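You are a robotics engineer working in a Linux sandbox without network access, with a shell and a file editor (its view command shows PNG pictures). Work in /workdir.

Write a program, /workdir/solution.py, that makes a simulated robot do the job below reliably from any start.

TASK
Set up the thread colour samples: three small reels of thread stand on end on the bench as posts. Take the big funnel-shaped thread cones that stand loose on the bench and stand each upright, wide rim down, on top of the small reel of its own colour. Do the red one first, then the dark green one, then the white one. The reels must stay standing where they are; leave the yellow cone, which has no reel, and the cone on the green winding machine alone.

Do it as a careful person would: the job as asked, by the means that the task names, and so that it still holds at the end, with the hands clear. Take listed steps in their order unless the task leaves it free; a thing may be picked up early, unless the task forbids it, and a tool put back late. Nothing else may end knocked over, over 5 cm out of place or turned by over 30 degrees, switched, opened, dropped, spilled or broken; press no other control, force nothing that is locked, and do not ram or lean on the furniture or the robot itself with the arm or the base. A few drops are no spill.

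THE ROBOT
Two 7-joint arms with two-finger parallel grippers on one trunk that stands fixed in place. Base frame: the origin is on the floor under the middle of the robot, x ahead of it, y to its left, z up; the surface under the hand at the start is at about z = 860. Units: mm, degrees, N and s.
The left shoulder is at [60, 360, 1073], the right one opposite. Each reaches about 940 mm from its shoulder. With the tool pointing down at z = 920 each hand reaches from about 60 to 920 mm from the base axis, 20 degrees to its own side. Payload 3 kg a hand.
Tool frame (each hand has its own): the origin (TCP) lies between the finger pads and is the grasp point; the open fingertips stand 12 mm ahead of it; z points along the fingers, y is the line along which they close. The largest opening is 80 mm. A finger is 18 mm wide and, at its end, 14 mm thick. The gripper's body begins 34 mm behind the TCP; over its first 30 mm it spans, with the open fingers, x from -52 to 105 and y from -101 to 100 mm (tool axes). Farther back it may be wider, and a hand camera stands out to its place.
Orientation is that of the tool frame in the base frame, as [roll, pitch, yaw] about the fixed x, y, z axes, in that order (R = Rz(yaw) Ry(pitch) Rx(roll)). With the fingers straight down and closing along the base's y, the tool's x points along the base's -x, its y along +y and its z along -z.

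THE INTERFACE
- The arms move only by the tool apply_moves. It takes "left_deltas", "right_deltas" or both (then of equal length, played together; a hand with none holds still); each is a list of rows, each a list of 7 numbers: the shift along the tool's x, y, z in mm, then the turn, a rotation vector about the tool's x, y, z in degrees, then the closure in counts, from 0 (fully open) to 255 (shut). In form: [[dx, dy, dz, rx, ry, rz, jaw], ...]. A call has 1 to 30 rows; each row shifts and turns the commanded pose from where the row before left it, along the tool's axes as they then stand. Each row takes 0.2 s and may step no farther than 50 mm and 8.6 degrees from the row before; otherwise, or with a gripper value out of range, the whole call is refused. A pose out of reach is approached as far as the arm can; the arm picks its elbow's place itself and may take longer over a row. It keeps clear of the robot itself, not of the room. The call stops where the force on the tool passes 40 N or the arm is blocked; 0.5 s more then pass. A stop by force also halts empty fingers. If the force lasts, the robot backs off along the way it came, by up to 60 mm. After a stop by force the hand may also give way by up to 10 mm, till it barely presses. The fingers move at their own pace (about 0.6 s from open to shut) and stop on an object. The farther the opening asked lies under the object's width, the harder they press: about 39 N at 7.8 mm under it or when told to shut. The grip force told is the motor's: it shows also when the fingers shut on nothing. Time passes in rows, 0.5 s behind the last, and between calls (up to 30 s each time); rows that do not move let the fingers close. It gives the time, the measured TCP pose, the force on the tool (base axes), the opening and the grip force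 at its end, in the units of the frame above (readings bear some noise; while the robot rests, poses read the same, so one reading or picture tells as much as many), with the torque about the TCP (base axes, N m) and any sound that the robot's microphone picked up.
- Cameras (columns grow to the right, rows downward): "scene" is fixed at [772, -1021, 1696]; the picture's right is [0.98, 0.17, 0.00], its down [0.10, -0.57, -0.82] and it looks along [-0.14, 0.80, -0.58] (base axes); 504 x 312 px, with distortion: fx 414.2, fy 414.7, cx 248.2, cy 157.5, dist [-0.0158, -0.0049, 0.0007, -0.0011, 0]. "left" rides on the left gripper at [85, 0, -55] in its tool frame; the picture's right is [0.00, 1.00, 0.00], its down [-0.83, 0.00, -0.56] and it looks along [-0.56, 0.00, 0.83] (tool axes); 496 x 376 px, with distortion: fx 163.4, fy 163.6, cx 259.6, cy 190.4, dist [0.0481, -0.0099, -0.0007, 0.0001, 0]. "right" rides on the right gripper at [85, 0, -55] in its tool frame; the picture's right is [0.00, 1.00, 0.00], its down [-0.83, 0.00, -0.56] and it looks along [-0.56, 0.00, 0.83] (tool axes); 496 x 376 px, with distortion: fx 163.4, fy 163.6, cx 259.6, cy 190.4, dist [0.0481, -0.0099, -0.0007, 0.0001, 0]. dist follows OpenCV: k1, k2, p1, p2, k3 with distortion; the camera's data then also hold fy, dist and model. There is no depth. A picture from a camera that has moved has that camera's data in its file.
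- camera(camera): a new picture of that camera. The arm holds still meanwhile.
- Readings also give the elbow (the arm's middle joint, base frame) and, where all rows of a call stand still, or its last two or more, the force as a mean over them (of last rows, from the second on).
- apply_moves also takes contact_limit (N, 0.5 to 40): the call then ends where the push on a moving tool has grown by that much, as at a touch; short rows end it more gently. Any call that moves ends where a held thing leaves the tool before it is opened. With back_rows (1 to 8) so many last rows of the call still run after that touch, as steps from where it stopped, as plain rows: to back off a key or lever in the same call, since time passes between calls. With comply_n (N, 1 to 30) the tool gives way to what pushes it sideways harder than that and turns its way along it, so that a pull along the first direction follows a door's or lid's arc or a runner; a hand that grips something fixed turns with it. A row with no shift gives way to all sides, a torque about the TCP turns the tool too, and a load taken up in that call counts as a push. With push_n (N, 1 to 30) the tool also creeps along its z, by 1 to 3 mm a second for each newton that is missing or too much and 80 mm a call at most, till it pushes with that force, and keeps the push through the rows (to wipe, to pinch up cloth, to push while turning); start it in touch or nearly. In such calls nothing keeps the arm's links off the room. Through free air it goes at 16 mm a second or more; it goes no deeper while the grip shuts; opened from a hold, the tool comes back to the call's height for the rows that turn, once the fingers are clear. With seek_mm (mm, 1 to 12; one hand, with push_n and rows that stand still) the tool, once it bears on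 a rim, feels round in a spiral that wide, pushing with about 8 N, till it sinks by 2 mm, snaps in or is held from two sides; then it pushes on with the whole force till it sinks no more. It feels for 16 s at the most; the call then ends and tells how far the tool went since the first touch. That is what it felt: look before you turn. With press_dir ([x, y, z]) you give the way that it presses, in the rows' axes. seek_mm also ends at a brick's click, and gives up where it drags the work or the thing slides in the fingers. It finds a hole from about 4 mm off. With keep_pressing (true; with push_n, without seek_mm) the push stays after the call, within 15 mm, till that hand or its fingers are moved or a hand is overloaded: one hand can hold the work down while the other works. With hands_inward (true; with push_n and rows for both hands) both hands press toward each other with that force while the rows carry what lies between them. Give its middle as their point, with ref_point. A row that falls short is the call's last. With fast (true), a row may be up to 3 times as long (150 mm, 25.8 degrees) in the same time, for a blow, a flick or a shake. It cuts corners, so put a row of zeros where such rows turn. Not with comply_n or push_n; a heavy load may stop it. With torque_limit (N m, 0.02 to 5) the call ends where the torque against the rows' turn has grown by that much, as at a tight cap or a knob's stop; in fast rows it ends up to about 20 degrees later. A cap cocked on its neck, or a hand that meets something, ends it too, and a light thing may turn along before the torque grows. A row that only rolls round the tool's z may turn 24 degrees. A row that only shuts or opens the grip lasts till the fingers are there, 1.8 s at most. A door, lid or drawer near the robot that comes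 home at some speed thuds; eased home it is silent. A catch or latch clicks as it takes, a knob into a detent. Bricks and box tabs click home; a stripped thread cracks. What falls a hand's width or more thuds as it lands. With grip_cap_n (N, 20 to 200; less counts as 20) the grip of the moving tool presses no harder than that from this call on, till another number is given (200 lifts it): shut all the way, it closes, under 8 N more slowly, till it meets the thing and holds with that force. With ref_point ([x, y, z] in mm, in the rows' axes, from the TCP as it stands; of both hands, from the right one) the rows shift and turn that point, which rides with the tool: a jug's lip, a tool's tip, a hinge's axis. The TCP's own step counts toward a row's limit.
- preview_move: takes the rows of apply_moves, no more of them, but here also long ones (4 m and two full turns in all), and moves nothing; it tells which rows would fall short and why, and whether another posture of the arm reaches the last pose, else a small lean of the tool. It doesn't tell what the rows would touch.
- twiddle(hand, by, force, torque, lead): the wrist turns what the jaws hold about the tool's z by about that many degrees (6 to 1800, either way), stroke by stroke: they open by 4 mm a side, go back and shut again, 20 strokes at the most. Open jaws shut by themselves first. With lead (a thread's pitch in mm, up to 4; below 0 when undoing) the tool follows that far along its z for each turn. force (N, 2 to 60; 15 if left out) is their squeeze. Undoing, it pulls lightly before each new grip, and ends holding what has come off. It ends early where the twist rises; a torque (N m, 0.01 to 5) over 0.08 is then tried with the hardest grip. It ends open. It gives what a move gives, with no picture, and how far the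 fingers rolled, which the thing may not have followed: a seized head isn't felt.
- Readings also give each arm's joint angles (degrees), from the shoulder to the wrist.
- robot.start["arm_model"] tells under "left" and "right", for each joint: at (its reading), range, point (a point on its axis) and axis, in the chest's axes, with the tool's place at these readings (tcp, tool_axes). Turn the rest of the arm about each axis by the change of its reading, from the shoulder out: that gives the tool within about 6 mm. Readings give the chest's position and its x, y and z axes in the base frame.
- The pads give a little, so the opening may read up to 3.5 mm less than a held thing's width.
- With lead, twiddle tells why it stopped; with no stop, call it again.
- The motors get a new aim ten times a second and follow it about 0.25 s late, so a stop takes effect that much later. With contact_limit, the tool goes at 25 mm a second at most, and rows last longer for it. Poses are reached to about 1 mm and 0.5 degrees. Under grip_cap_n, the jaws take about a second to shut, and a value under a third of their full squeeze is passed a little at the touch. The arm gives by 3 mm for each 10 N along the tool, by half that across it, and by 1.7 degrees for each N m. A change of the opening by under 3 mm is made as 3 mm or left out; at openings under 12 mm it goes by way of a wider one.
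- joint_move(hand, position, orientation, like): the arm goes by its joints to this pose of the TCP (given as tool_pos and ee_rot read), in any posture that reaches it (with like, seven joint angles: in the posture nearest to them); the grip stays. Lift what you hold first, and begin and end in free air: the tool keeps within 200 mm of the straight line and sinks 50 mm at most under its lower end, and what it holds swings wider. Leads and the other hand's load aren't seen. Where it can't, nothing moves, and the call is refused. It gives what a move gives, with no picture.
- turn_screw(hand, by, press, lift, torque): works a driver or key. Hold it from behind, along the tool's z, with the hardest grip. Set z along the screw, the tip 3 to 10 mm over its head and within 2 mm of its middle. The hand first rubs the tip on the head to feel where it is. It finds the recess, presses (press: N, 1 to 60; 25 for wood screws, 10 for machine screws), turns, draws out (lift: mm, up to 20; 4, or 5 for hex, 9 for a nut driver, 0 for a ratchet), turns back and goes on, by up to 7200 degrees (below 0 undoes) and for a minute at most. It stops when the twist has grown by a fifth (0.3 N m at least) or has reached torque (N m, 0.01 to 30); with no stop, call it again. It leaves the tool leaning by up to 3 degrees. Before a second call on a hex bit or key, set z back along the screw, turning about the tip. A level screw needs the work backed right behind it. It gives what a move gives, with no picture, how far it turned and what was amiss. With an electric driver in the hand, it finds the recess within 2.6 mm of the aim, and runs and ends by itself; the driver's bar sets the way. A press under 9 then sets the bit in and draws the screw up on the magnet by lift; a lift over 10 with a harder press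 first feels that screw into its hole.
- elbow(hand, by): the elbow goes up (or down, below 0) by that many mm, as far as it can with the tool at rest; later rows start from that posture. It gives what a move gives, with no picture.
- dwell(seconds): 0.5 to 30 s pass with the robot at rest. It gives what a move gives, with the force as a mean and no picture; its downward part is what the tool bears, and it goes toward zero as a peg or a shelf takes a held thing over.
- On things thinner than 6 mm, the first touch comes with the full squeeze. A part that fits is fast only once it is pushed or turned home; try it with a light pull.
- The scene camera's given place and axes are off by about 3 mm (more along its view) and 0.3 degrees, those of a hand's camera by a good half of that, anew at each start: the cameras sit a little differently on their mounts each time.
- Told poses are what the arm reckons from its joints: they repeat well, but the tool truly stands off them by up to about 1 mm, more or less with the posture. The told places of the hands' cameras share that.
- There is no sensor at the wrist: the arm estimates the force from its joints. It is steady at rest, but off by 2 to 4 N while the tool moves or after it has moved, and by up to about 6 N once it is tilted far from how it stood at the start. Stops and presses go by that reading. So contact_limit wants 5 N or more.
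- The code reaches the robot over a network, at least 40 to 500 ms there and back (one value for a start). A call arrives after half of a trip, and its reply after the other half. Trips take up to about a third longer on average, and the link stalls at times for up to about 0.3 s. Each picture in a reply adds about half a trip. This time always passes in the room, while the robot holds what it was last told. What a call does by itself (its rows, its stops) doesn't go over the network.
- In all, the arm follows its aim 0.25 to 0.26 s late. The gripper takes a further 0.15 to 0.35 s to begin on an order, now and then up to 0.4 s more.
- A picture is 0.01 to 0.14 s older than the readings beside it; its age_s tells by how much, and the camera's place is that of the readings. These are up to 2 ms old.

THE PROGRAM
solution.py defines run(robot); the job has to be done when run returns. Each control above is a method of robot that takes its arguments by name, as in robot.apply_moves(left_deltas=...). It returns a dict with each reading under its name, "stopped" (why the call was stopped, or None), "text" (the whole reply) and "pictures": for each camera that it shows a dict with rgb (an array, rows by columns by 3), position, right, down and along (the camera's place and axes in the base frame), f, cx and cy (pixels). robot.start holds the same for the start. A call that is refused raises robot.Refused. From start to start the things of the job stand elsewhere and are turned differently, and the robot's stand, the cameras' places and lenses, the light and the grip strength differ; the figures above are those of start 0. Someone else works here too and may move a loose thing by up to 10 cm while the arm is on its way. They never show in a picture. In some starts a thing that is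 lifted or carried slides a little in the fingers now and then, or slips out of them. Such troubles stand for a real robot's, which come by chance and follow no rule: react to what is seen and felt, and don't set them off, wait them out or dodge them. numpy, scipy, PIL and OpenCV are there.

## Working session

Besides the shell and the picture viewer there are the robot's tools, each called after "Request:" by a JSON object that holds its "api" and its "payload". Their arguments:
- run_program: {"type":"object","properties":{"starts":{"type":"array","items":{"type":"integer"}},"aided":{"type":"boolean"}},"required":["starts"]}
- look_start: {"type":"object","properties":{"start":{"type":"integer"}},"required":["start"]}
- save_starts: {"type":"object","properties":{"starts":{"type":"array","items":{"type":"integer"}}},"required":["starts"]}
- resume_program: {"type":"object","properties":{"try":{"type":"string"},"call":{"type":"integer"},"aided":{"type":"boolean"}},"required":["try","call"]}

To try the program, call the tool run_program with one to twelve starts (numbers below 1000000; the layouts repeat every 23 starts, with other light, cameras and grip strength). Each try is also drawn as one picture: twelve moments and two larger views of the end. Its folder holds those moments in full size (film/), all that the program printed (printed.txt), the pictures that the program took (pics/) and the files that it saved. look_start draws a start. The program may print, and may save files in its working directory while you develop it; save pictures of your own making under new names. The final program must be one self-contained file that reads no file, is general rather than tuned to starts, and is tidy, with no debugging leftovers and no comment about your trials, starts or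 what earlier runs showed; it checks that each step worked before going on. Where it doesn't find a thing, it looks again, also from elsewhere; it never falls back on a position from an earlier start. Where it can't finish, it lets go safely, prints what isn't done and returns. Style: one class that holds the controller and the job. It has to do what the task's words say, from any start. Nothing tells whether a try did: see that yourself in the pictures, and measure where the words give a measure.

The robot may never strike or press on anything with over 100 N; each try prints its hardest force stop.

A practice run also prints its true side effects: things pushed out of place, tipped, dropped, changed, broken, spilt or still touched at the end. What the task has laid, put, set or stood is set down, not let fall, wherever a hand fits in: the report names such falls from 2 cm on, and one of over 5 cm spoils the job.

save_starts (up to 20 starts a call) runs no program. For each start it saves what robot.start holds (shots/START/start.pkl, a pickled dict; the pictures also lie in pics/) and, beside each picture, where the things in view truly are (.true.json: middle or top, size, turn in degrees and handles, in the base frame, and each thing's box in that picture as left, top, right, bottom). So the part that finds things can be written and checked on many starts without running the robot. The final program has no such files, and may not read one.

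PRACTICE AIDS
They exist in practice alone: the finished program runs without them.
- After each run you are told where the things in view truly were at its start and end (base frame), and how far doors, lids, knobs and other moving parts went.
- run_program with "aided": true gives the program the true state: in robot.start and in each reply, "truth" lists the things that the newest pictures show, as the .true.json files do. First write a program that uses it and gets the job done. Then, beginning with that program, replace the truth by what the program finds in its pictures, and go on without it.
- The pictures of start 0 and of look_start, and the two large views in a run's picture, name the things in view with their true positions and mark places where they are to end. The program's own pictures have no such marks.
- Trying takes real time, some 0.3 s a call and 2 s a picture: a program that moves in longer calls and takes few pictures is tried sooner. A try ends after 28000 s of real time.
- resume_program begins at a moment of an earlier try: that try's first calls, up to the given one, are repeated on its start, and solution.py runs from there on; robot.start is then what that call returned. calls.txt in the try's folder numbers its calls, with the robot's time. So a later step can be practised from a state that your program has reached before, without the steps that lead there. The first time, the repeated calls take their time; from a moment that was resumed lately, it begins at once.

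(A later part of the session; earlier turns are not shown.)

```bash
cd /workdir && head -n 30 runs/005_start0/printed.txt | cut -c1-230; echo ......; grep -n -v '^ ' runs/005_start2/printed.txt | cut -c1-230 | head -70
```

```text
     1.6 l rows  4 [600.8, 165.2, 1169.6] [-179.9, 9.8, 164.9] q[12, -4, 8, 111, 0, 63, 5] w80.2 F[-0.3, 0.1, 0.2] 
     3.6 r rows  6 [599.8, -164.9, 1169.8] [-180.0, 9.8, -165.0] q[9, -4, 11, 111, 0, 63, 5] w80.2 F[-0.2, -0.2, -1.4] 
LOOK0 l/r/s CHANGED cr(1,0,0) 1.00/3.0 cg(1,1,0) 0.99/3.0 cy[1091,1,860] 0.94/3.0 cw(1,0,0) 0.93/3.0 rr(2,1,0) 0.94/2.8 rg(1,1,0) 0.88/2.9 rw(0,0,0) 0.98/3.0 
PLAN red right tilt 33 via None
     7.7 l rows  7 [559.0, 399.4, 1200.1] [179.8, 15.0, 134.8] q[6, -17, -13, 121, 9, 67, -54] w80.2 F[-0.4, -0.6, -1.3] 
    10.7 r rows 11 [675.2, 51.8, 1006.5] [-179.6, 32.8, -157.8] q[25, 26, 9, 104, -28, 20, 34] w80.2 F[-1.9, 0.8, 0.5] 
LOOK1 r CHANGED cy[1092,0,860] 0.95/1.0 rr(2,0,0) 0.96/1.0 rg(1,0,0) 0.91/1.0 MISSING [('cone', 'red')]
LOOK2 l/r/s CHANGED cr(0,0,0) 0.99/2.1 cg(1,1,0) 0.96/2.0 cy[1091,-0,860] 0.93/3.0 cw(1,-0,0) 0.89/2.0 rr(2,0,0) 0.92/2.1 rg(0,0,0) 0.84/2.5 rw(-1,0,0) 0.91/1.5 
PLAN red right tilt 33 via None
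    16.2 r rows 16 [606.4, -3.1, 1005.6] [-179.9, 33.3, -66.9] q[-30, 42, 66, 104, -6, 52, -81] w80.2 F[0.1, 0.4, 0.0] 
LOOK3 r CHANGED cr(-0,1,0) 1.00/1.0 MISSING [('cone', 'white')]
LOOK4 l/r/s ok cr(-0,1,0) 0.98/3.0 cg(0,1,0) 0.94/2.0 cy[1091,0,860] 0.92/2.0 cw(-1,-1,0) 0.81/2.6 rr(1,0,0) 0.95/1.2 rg(0,0,0) 0.83/1.5 rw(-1,0,0) 0.94/1.4 
PLAN red right tilt 33 via None
    19.9 r rows  5 [607.4, -3.4, 1005.4] [-180.0, 32.8, -67.0] q[-29, 42, 66, 104, -6, 53, -81] w80.2 F[0.6, -0.9, -1.0] 
LOOK5 r CHANGED cr(-0,1,0) 1.00/1.0 MISSING [('cone', 'white')]
LOOK6 l/r/s ok cr(-0,1,0) 0.98/3.0 cg(0,0,0) 0.94/2.0 cy[1090,0,860] 0.92/2.0 cw(-1,-1,0) 0.81/2.6 rr(1,0,0) 0.93/1.2 rg(0,0,0) 0.82/1.5 rw(-1,0,0) 0.94/1.4 
PLAN red right tilt 33 via None
    23.9 r rows  7 [606.3, -3.2, 1006.6] [-180.0, 32.9, -67.0] q[-29, 42, 66, 104, -6, 53, -81] w80.2 F[0.5, -0.2, -0.8] 
LOOK7 r CHANGED cr(-1,1,0) 1.00/1.0 MISSING [('cone', 'white')]
LOOK8 l/r/s ok cr(-1,1,0) 0.98/3.0 cg(0,0,0) 0.95/2.0 cy[1090,0,860] 0.91/2.0 cw(-1,-1,0) 0.80/2.6 rr(1,0,0) 0.94/1.2 rg(0,0,0) 0.84/1.5 rw(-1,1,0) 0.95/1.4 
PLAN red right tilt 33 via None
    28.0 r rows  7 [606.6, -3.4, 1005.3] [-179.8, 33.1, -66.5] q[-30, 42, 66, 104, -6, 53, -81] w80.2 F[1.3, 0.1, -1.3] 
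LOOK9 r CHANGED cr(-1,1,0) 1.00/1.0 MISSING [('cone', 'white')]
LOOK10 l/r/s ok cr(-0,1,0) 0.98/3.0 cg(0,0,0) 0.95/2.0 cy[1090,0,860] 0.91/2.0 cw(-1,-1,0) 0.81/2.6 rr(0,0,0) 0.95/1.1 rg(-0,0,0) 0.84/1.5 rw(-2,1,0) 0.94/1.4 
PLAN red right tilt 33 via None
    32.1 r rows  7 [606.7, -3.2, 1006.2] [-179.8, 33.1, -66.5] q[-30, 42, 66, 104, -6, 53, -81] w80.2 F[1.0, 0.3, -1.5] 
LOOK11 r CHANGED cr(-1,1,0) 1.00/1.0 MISSING [('cone', 'white')]
The red cone: the red cone was not where the hand came for it.
    34.5 r rows  7 [606.2, -3.3, 1089.7] [-179.8, 33.1, -66.6] q[-32, 38, 72, 98, -4, 62, -79] w80.2 F[1.3, 0.1, -1.3] 
LOOK12 l/r/s ok cr(-0,0,0) 0.98/3.0 cg(0,-0,0) 0.97/2.0 cy[1089,0,860] 0.92/2.0 cw(-0,-1,0) 0.89/3.0 rr(0,-0,0) 0.94/1.1 rg(-0,0,0) 0.81/1.5 rw(-2,1,0) 0.94/1.4 
......
3:LOOK0 l/r/s CHANGED cr(1,0,0) 0.97/3.0 cg(-0,-0,0) 1.00/3.0 cy[1012,12,860] 0.98/2.4 cw(-0,0,0) 0.95/3.0 rr(1,1,0) 0.97/2.3 rg(0,1,0) 0.91/2.6 rw(0,1,0) 0.97/2.4 
4:PLAN red right tilt 45 via [750. 140. 860.]
7:LOOK1 r ok cr(0,1,0) 0.98/1.0 rr(1,1,0) 0.94/1.0 
10:LOOK2 r ok cr(1,2,0) 0.94/1.0 rr(1,2,0) 0.94/1.0 
12:LOOK3 r ok cr(2,1,-1)t4/0 HELD 0.95/1.0 rr(1,2,0) 0.94/1.0 
14:LOOK4 r ok cr(2,2,-0)t3/0 HELD 0.97/1.0 rr(1,2,0) 0.94/1.0 
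16:LOOK5 r/s ok cr(-0,2,1)t1/3 HELD 0.96/2.0 cg(-0,-0,0) 0.99/1.0 cy[1013,12,860] 0.99/2.0 rr(1,2,0) 0.98/0.5 rg(2,1,0) 0.89/1.7 rw(0,0,0) 0.87/0.9 
18:LOOK6 r/s ok cr(-0,2,1)t0/2 HELD 0.97/2.0 cg(-0,-0,0) 1.00/1.0 cy[1013,13,860] 0.98/2.0 rr(1,2,0) 0.99/0.5 rg(3,0,0) 0.91/1.7 rw(0,-0,0) 0.88/0.9 
22:LOOK7 r ok cr(2,2,0)t4/1 HELD 0.92/1.0 cy[1014,13,860] 0.96/1.0 rg(4,-0,0) 0.91/1.0 
25:LOOK8 r ok cr(-0,2,0) 0.99/1.0 cy[1014,12,860] 0.99/1.0 rr(1,2,0) 0.93/0.5 rg(3,0,0) 0.87/1.0 
26:PLAN red left tilt 27 via None
29:LOOK9 l ok cr(-1,1,0) 0.98/1.0 cy[1014,12,860] 0.91/1.0 rr(1,1,0) 0.95/1.0 rg(3,-0,0) 0.85/1.0 rw(-0,-1,0) 0.93/1.0 
32:LOOK10 l ok cr(-1,0,0) 0.95/1.0 rg(3,-1,0) 0.91/1.0 rw(-0,-2,0) 0.86/1.0 
34:LOOK11 l ok cr(-2,1,-0)t3/0 HELD 0.88/1.0 rg(3,-2,0) 0.89/1.0 rw(-0,-2,0) 0.85/1.0 
36:LOOK12 l ok cr(-1,1,0)t1/0 HELD 0.96/1.0 rg(3,-2,0) 0.88/1.0 rw(0,-3,0) 0.84/1.0 
38:LOOK13 l/s ok cr(-1,0,-1)t1/1 HELD 0.93/1.5 cg(-0,-0,0) 0.98/0.9 cy[1013,11,860] 0.97/2.0 rr(1,0,0) 0.95/1.2 rg(-0,-1,0) 0.89/0.9 rw(-133,-136,-27) 0.92/1.9 
40:LOOK14 l/s ok cr(-2,1,0)t1/2 HELD 0.95/1.4 cg(-0,-0,0) 0.99/1.0 cy[1012,11,860] 0.97/2.0 rr(1,0,0) 0.96/0.9 rg(-0,-2,0) 0.91/0.9 rw(-133,-137,-27) 0.93/1.9 
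44:LOOK15 l ok cr(-3,1,-1)t3/1 HELD 0.92/1.0 cy[1012,10,860] 0.96/1.0 rg(-1,-2,0) 0.89/1.0 rw(-134,-137,-27) 0.93/1.0 
47:LOOK16 l ok cr(-1,0,0) 0.98/1.0 cy[1012,10,860] 0.99/1.0 rg(-1,-2,0) 0.92/0.8 rw(-133,-138,-27) 0.92/1.0 
48:PLAN green left tilt 27 via None
50:LOOK17 l ok cg(-1,-0,0) 0.97/1.0 rw(76,277,19) 0.98/1.0 
53:LOOK18 l ok cg(-1,-0,0) 0.87/1.0 rw(76,278,19) 0.95/1.0 
55:LOOK19 l ok cg(-5,4,-3)t2/0 HELD 0.80/1.0 rw(77,278,19) 0.97/1.0 
57:LOOK20 l ok cg(-6,5,-3)t4/0 HELD 0.78/1.0 rw(77,278,19) 0.98/1.0 
59:LOOK21 l/s ok cr(-1,1,0) 0.98/1.8 cg(-2,1,4)t3/4 HELD 0.89/2.0 cy[1012,10,860] 1.00/1.0 cw(-0,0,0) 0.92/0.6 rr(1,0,0) 0.96/0.8 rg(-1,-1,0) 0.91/1.4 rw(0,-1,0) 0.94/1.9 
61:LOOK22 l/s ok cr(-1,1,0) 1.00/1.8 cg(-3,2,10)t1/0 HELD 0.87/1.5 cy[1012,10,860] 1.00/1.0 rr(1,1,0) 0.97/0.9 rg(0,-1,0) 0.80/1.1 rw(0,-2,0) 0.93/1.9 
65:LOOK23 l ok cr(-2,1,0) 1.00/1.0 cg(-5,1,10)t3/0 HELD 0.85/1.0 rr(2,1,0) 0.99/0.8 rg(1,-1,0) 0.88/0.5 rw(0,-2,0) 0.94/1.0 
67:LOOK24 l ok cr(-1,1,0) 0.98/1.0 cg(-5,1,11)t3/0 HELD 0.86/1.0 rr(2,1,0) 0.98/0.7 rg(0,-1,0) 0.80/0.7 rw(1,-2,0) 0.94/1.0 
69:LOOK25 l/s CHANGED cr(-1,2,0) 0.99/1.8 cg(-5,2,9)t2/3 HELD 0.89/1.9 cy[1012,10,860] 0.99/1.0 rr(2,1,0) 0.96/0.8 rw(1,-3,0) 0.93/1.9 MISSING [('reel', 'green')]
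70:LOOK26 l/r/s ok cr(-1,2,0) 0.99/1.9 cg(-5,1,10)t2/3 HELD 0.90/2.9 cy[1011,10,860] 0.96/2.0 cw(-1,1,0) 0.96/1.3 rr(2,1,0) 0.92/0.9 rg(-0,-0,0) 0.74/2.0 rw(1,-2,0) 0.95/2.5 
72:LOOK27 l/s CHANGED cr(-1,2,0) 0.99/1.8 cg(-5,2,11)t0/1 HELD 0.88/1.8 cy[1011,10,860] 1.00/1.0 rr(1,1,0) 0.96/0.8 rw(1,-3,0) 0.94/1.9 MISSING [('reel', 'green')]
73:LOOK28 l/r/s ok cr(-1,2,0) 0.99/1.8 cg(-5,1,11)t0/1 HELD 0.90/2.8 cy[1011,10,860] 0.96/2.0 cw(-1,1,0) 0.96/1.4 rr(1,1,0) 0.95/0.8 rw(0,-2,0) 0.94/2.5 MISSING [('reel', 'green')]
75:LOOK29 l/r/s ok cr(-1,2,0) 0.98/1.9 cg(-6,0,10)t0/1 HELD 0.91/2.8 cy[1011,11,860] 0.98/2.0 cw(-0,2,0) 0.95/1.4 rr(1,1,0) 0.95/1.6 rw(0,-2,0) 0.95/2.8 MISSING [('reel', 'green')]
77:LOOK30 l/r/s ok cr(-1,2,0) 0.98/1.8 cg(-5,0,11)t0/1 HELD 0.90/2.6 cy[1011,11,860] 0.99/2.0 cw(-0,1,0) 0.93/1.4 rr(1,1,0) 0.96/0.8 rw(0,-2,0) 0.96/2.7 MISSING [('reel', 'green')]
79:LOOK31 l/r/s ok cr(-1,2,0) 0.99/2.8 cg(-5,1,10)t0/1 HELD 0.91/2.8 cy[1011,12,860] 0.98/2.0 cw(-0,2,0) 0.92/1.4 rr(1,1,0) 0.96/1.5 rw(0,-1,0) 0.95/2.9 MISSING [('reel', 'green')]
81:LOOK32 l/r/s ok cr(-0,2,0) 0.99/1.8 cg(-5,0,11)t0/1 HELD 0.89/2.8 cy[1011,12,860] 0.99/2.0 cw(-0,1,0) 0.95/1.4 rr(1,1,0) 0.96/0.8 rw(-0,-1,0) 0.94/2.9 MISSING [('reel', 'green')]
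83:LOOK33 l/r/s ok cr(-1,2,0) 0.99/1.9 cg(-5,0,11)t0/1 HELD 0.91/2.7 cy[1011,12,860] 0.88/2.0 cw(-0,2,0) 0.95/1.4 rr(1,1,0) 0.95/0.8 rw(0,-1,0) 0.96/2.7 MISSING [('reel', 'green')]
84:The green cone: cannot find the green reel.
85:LOOK34 l/r/s ok cr(-1,2,0) 0.99/1.9 cg(-5,-0,11)t0/1 HELD 0.90/2.7 cy[1011,13,860] 0.89/2.0 cw(0,2,0) 0.96/1.4 rr(1,1,0) 0.95/0.8 rw(0,-1,0) 0.96/2.7 MISSING [('reel', 'green')]
87:LOOK35 l/r/s ok cr(-1,2,0) 0.98/1.9 cg(-6,0,11)t1/1 HELD 0.90/2.8 cy[1011,13,860] 0.98/2.0 cw(0,2,0) 0.95/1.4 rr(1,1,0) 0.95/1.6 rw(0,-2,0) 0.94/2.7 MISSING [('reel', 'green')]
89:LOOK36 l/r/s ok cr(-0,2,0) 0.98/1.8 cg(-5,-0,10)t1/1 HELD 0.89/2.6 cy[1011,13,860] 0.99/2.0 cw(0,1,0) 0.93/1.4 rr(1,1,0) 0.97/0.8 rw(0,-1,0) 0.96/2.7 MISSING [('reel', 'green')]
91:LOOK37 l/r/s ok cr(-0,2,0) 0.99/2.8 cg(-5,0,10)t1/1 HELD 0.92/2.8 cy[1011,13,860] 0.98/2.0 cw(-0,2,0) 0.91/1.4 rr(1,1,0) 0.97/1.5 rg(-0,-0,0) 0.73/2.4 rw(0,-1,0) 0.96/2.9 
93:LOOK38 l/s ok cr(-0,2,0) 0.98/1.2 cg(-6,2,11)t1/2 HELD 0.90/2.0 cy[1011,13,860] 1.00/1.0 cw(-0,1,0) 0.93/1.5 rr(1,1,0) 0.94/1.0 rg(-0,-0,0) 0.94/0.8 rw(0,-2,0) 0.88/1.9 
95:LOOK39 l/s ok cr(0,2,0) 0.97/1.0 cg(-6,2,10)t1/1 HELD 0.91/2.0 cy[1011,13,860] 1.00/1.0 cw(-0,1,0) 0.89/1.3 rr(2,0,0) 0.93/1.0 rg(-0,-0,0) 0.92/0.8 rw(0,-2,0) 0.89/1.9 
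99:LOOK40 l ok cg(-6,2,11)t0/1 HELD 0.83/1.0 rr(2,0,0) 0.95/1.0 rw(0,-2,0) 0.89/1.0 
101:LOOK41 l ok cg(-6,2,10)t1/1 HELD 0.85/1.0 cw(-1,1,0) 0.92/0.6 rr(2,0,0) 0.96/1.0 rw(0,-2,0) 0.81/1.0 
103:LOOK42 l/s ok cr(0,2,0) 0.98/1.1 cg(-7,2,10)t0/1 HELD 0.91/2.0 cy[1011,12,860] 1.00/1.0 cw(-1,1,0) 0.90/1.5 rr(3,0,0) 0.94/1.0 rg(0,-0,0) 0.92/0.7 rw(0,-3,0) 0.89/1.9 
105:LOOK43 l/s ok cr(1,2,0) 0.97/1.0 cg(-6,2,11)t1/1 HELD 0.90/2.0 cy[1011,12,860] 1.00/1.0 cw(-0,1,0) 0.91/1.3 rr(3,0,0) 0.93/1.0 rg(0,-0,0) 0.91/0.7 rw(0,-3,0) 0.90/1.9 
109:LOOK44 l ok cg(-0,-1,-3)t2/1 HELD 0.89/1.0 rr(4,0,0) 0.95/1.0 rw(1,-3,0) 0.90/1.0 
111:LOOK45 l ok cr(1,2,0) 0.94/0.6 cg(-0,-1,-2)t3/1 HELD 0.84/1.0 cw(-0,1,0) 0.93/0.7 rr(4,-0,0) 0.95/1.0 rw(1,-3,0) 0.85/1.0 
113:LOOK46 l/s ok cr(1,2,0) 0.98/1.2 cg(-1,0,1)t3/3 HELD 0.92/2.0 cy[1011,12,860] 1.00/1.0 cw(-1,2,0) 0.94/1.9 rr(4,0,0) 0.94/1.0 rg(0,-0,0) 0.91/0.8 rw(1,-3,0) 0.88/1.9 
115:LOOK47 l/s ok cr(2,2,0) 0.98/1.0 cg(-1,-0,-1)t2/0 HELD 0.94/2.0 cy[1011,12,860] 1.00/1.0 cw(-1,2,0) 0.91/1.5 rr(4,0,0) 0.94/1.0 rg(1,-0,0) 0.90/1.0 rw(1,-3,0) 0.88/1.9 
119:LOOK48 l ok cg(-1,0,-2)t2/0 HELD 0.88/1.0 rr(5,-0,0) 0.95/1.0 rw(1,-3,0) 0.87/1.0 
122:LOOK49 l ok cr(2,2,0) 1.00/1.0 cg(-1,-1,0) 0.99/1.0 cy[1012,12,860] 0.96/1.0 cw(-1,2,0) 0.90/1.0 rr(5,-0,0) 0.96/1.0 rg(1,-1,0) 0.86/0.8 rw(1,-3,0) 0.90/1.0 
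124:LOOK50 l/r/s ok cr(1,1,0) 1.00/2.8 cg(-1,-1,0) 1.00/3.0 cy[1012,12,860] 0.97/3.0 cw(-2,1,0) 0.91/3.0 rr(4,0,0) 0.95/1.6 rg(1,-0,0) 0.90/2.7 rw(0,-2,0) 0.95/2.9 
125:PLAN green left tilt 27 via None
128:LOOK51 l ok cr(2,1,0) 1.00/0.8 cg(-1,-1,0) 0.98/1.0 cy[1011,12,860] 0.87/1.0 cw(-2,1,0) 0.88/1.0 rr(4,0,0) 0.96/1.0 rg(1,-1,0) 0.90/0.6 rw(-0,-2,0) 0.89/1.0 
131:LOOK52 l ok cr(2,1,0) 0.96/0.6 cg(-1,-0,0) 0.87/1.0 rr(5,0,0) 0.98/1.0 
133:LOOK53 l ok cg(0,-0,-2)t1/0 HELD 0.84/1.0 rr(5,0,0) 0.95/1.0 rw(0,-2,0) 0.90/1.0 
135:LOOK54 l ok cg(-2,1,-2)t6/0 HELD 0.88/1.0 cw(-2,1,0) 0.92/0.9 rr(5,-0,0) 0.95/1.0 rw(0,-2,0) 0.78/1.0 
137:The green cone: the cone slipped out of the fingers.
140:LOOK55 l/r/s CHANGED cr(1,1,0) 1.00/2.8 cg(-2,-1,1)t98/97 0.44/2.1 cy[1012,12,860] 0.97/3.0 cw(-1,0,0) 0.96/1.2 rr(4,1,0) 0.94/1.1 rg(1,-0,0) 0.91/2.1 rw(0,-2,0) 0.96/2.5 
141:The green cone: no clear grasp takes the green cone to its reel.
142:LOOK56 l/r/s ok cr(1,1,0) 1.00/2.8 cg(-2,-1,1)t98/97 0.94/1.3 cy[1012,12,860] 0.97/3.0 cw(-0,-0,0) 0.95/1.2 rr(3,1,0) 0.95/1.1 rg(1,-0,0) 0.91/2.1 rw(0,-2,0) 0.97/2.5 
143:The green cone: no clear grasp takes the green cone to its reel.
144:LOOK57 l/r/s ok cr(1,1,0) 1.00/2.8 cg(-2,-1,1)t98/97 0.94/1.3 cy[1012,12,860] 0.97/3.0 cw(-0,-0,0) 0.95/1.2 rr(3,1,0) 0.95/1.1 rg(1,-0,0) 0.92/2.1 rw(0,-2,0) 0.96/2.5 
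145:The green cone: no clear grasp takes the green cone to its reel.
146:LOOK58 l/r/s ok cr(1,1,0) 1.00/2.8 cg(-2,-1,1)t98/97 0.94/1.3 cy[1012,12,860] 0.98/3.0 cw(-0,-0,0) 0.97/1.2 rr(3,1,0) 0.95/1.0 rg(0,-0,0) 0.91/2.1 rw(0,-2,0) 0.97/2.5 
147:The green cone: no clear grasp takes the green cone to its reel.
148:LOOK59 l/r/s ok cr(1,1,0) 1.00/2.8 cg(-2,-1,1)t98/97 0.94/1.3 cy[1012,12,860] 0.97/3.0 cw(-0,-0,0) 0.95/1.2 rr(3,1,0) 0.95/1.0 rg(0,-0,0) 0.91/2.1 rw(0,-2,0) 0.97/2.5 
```

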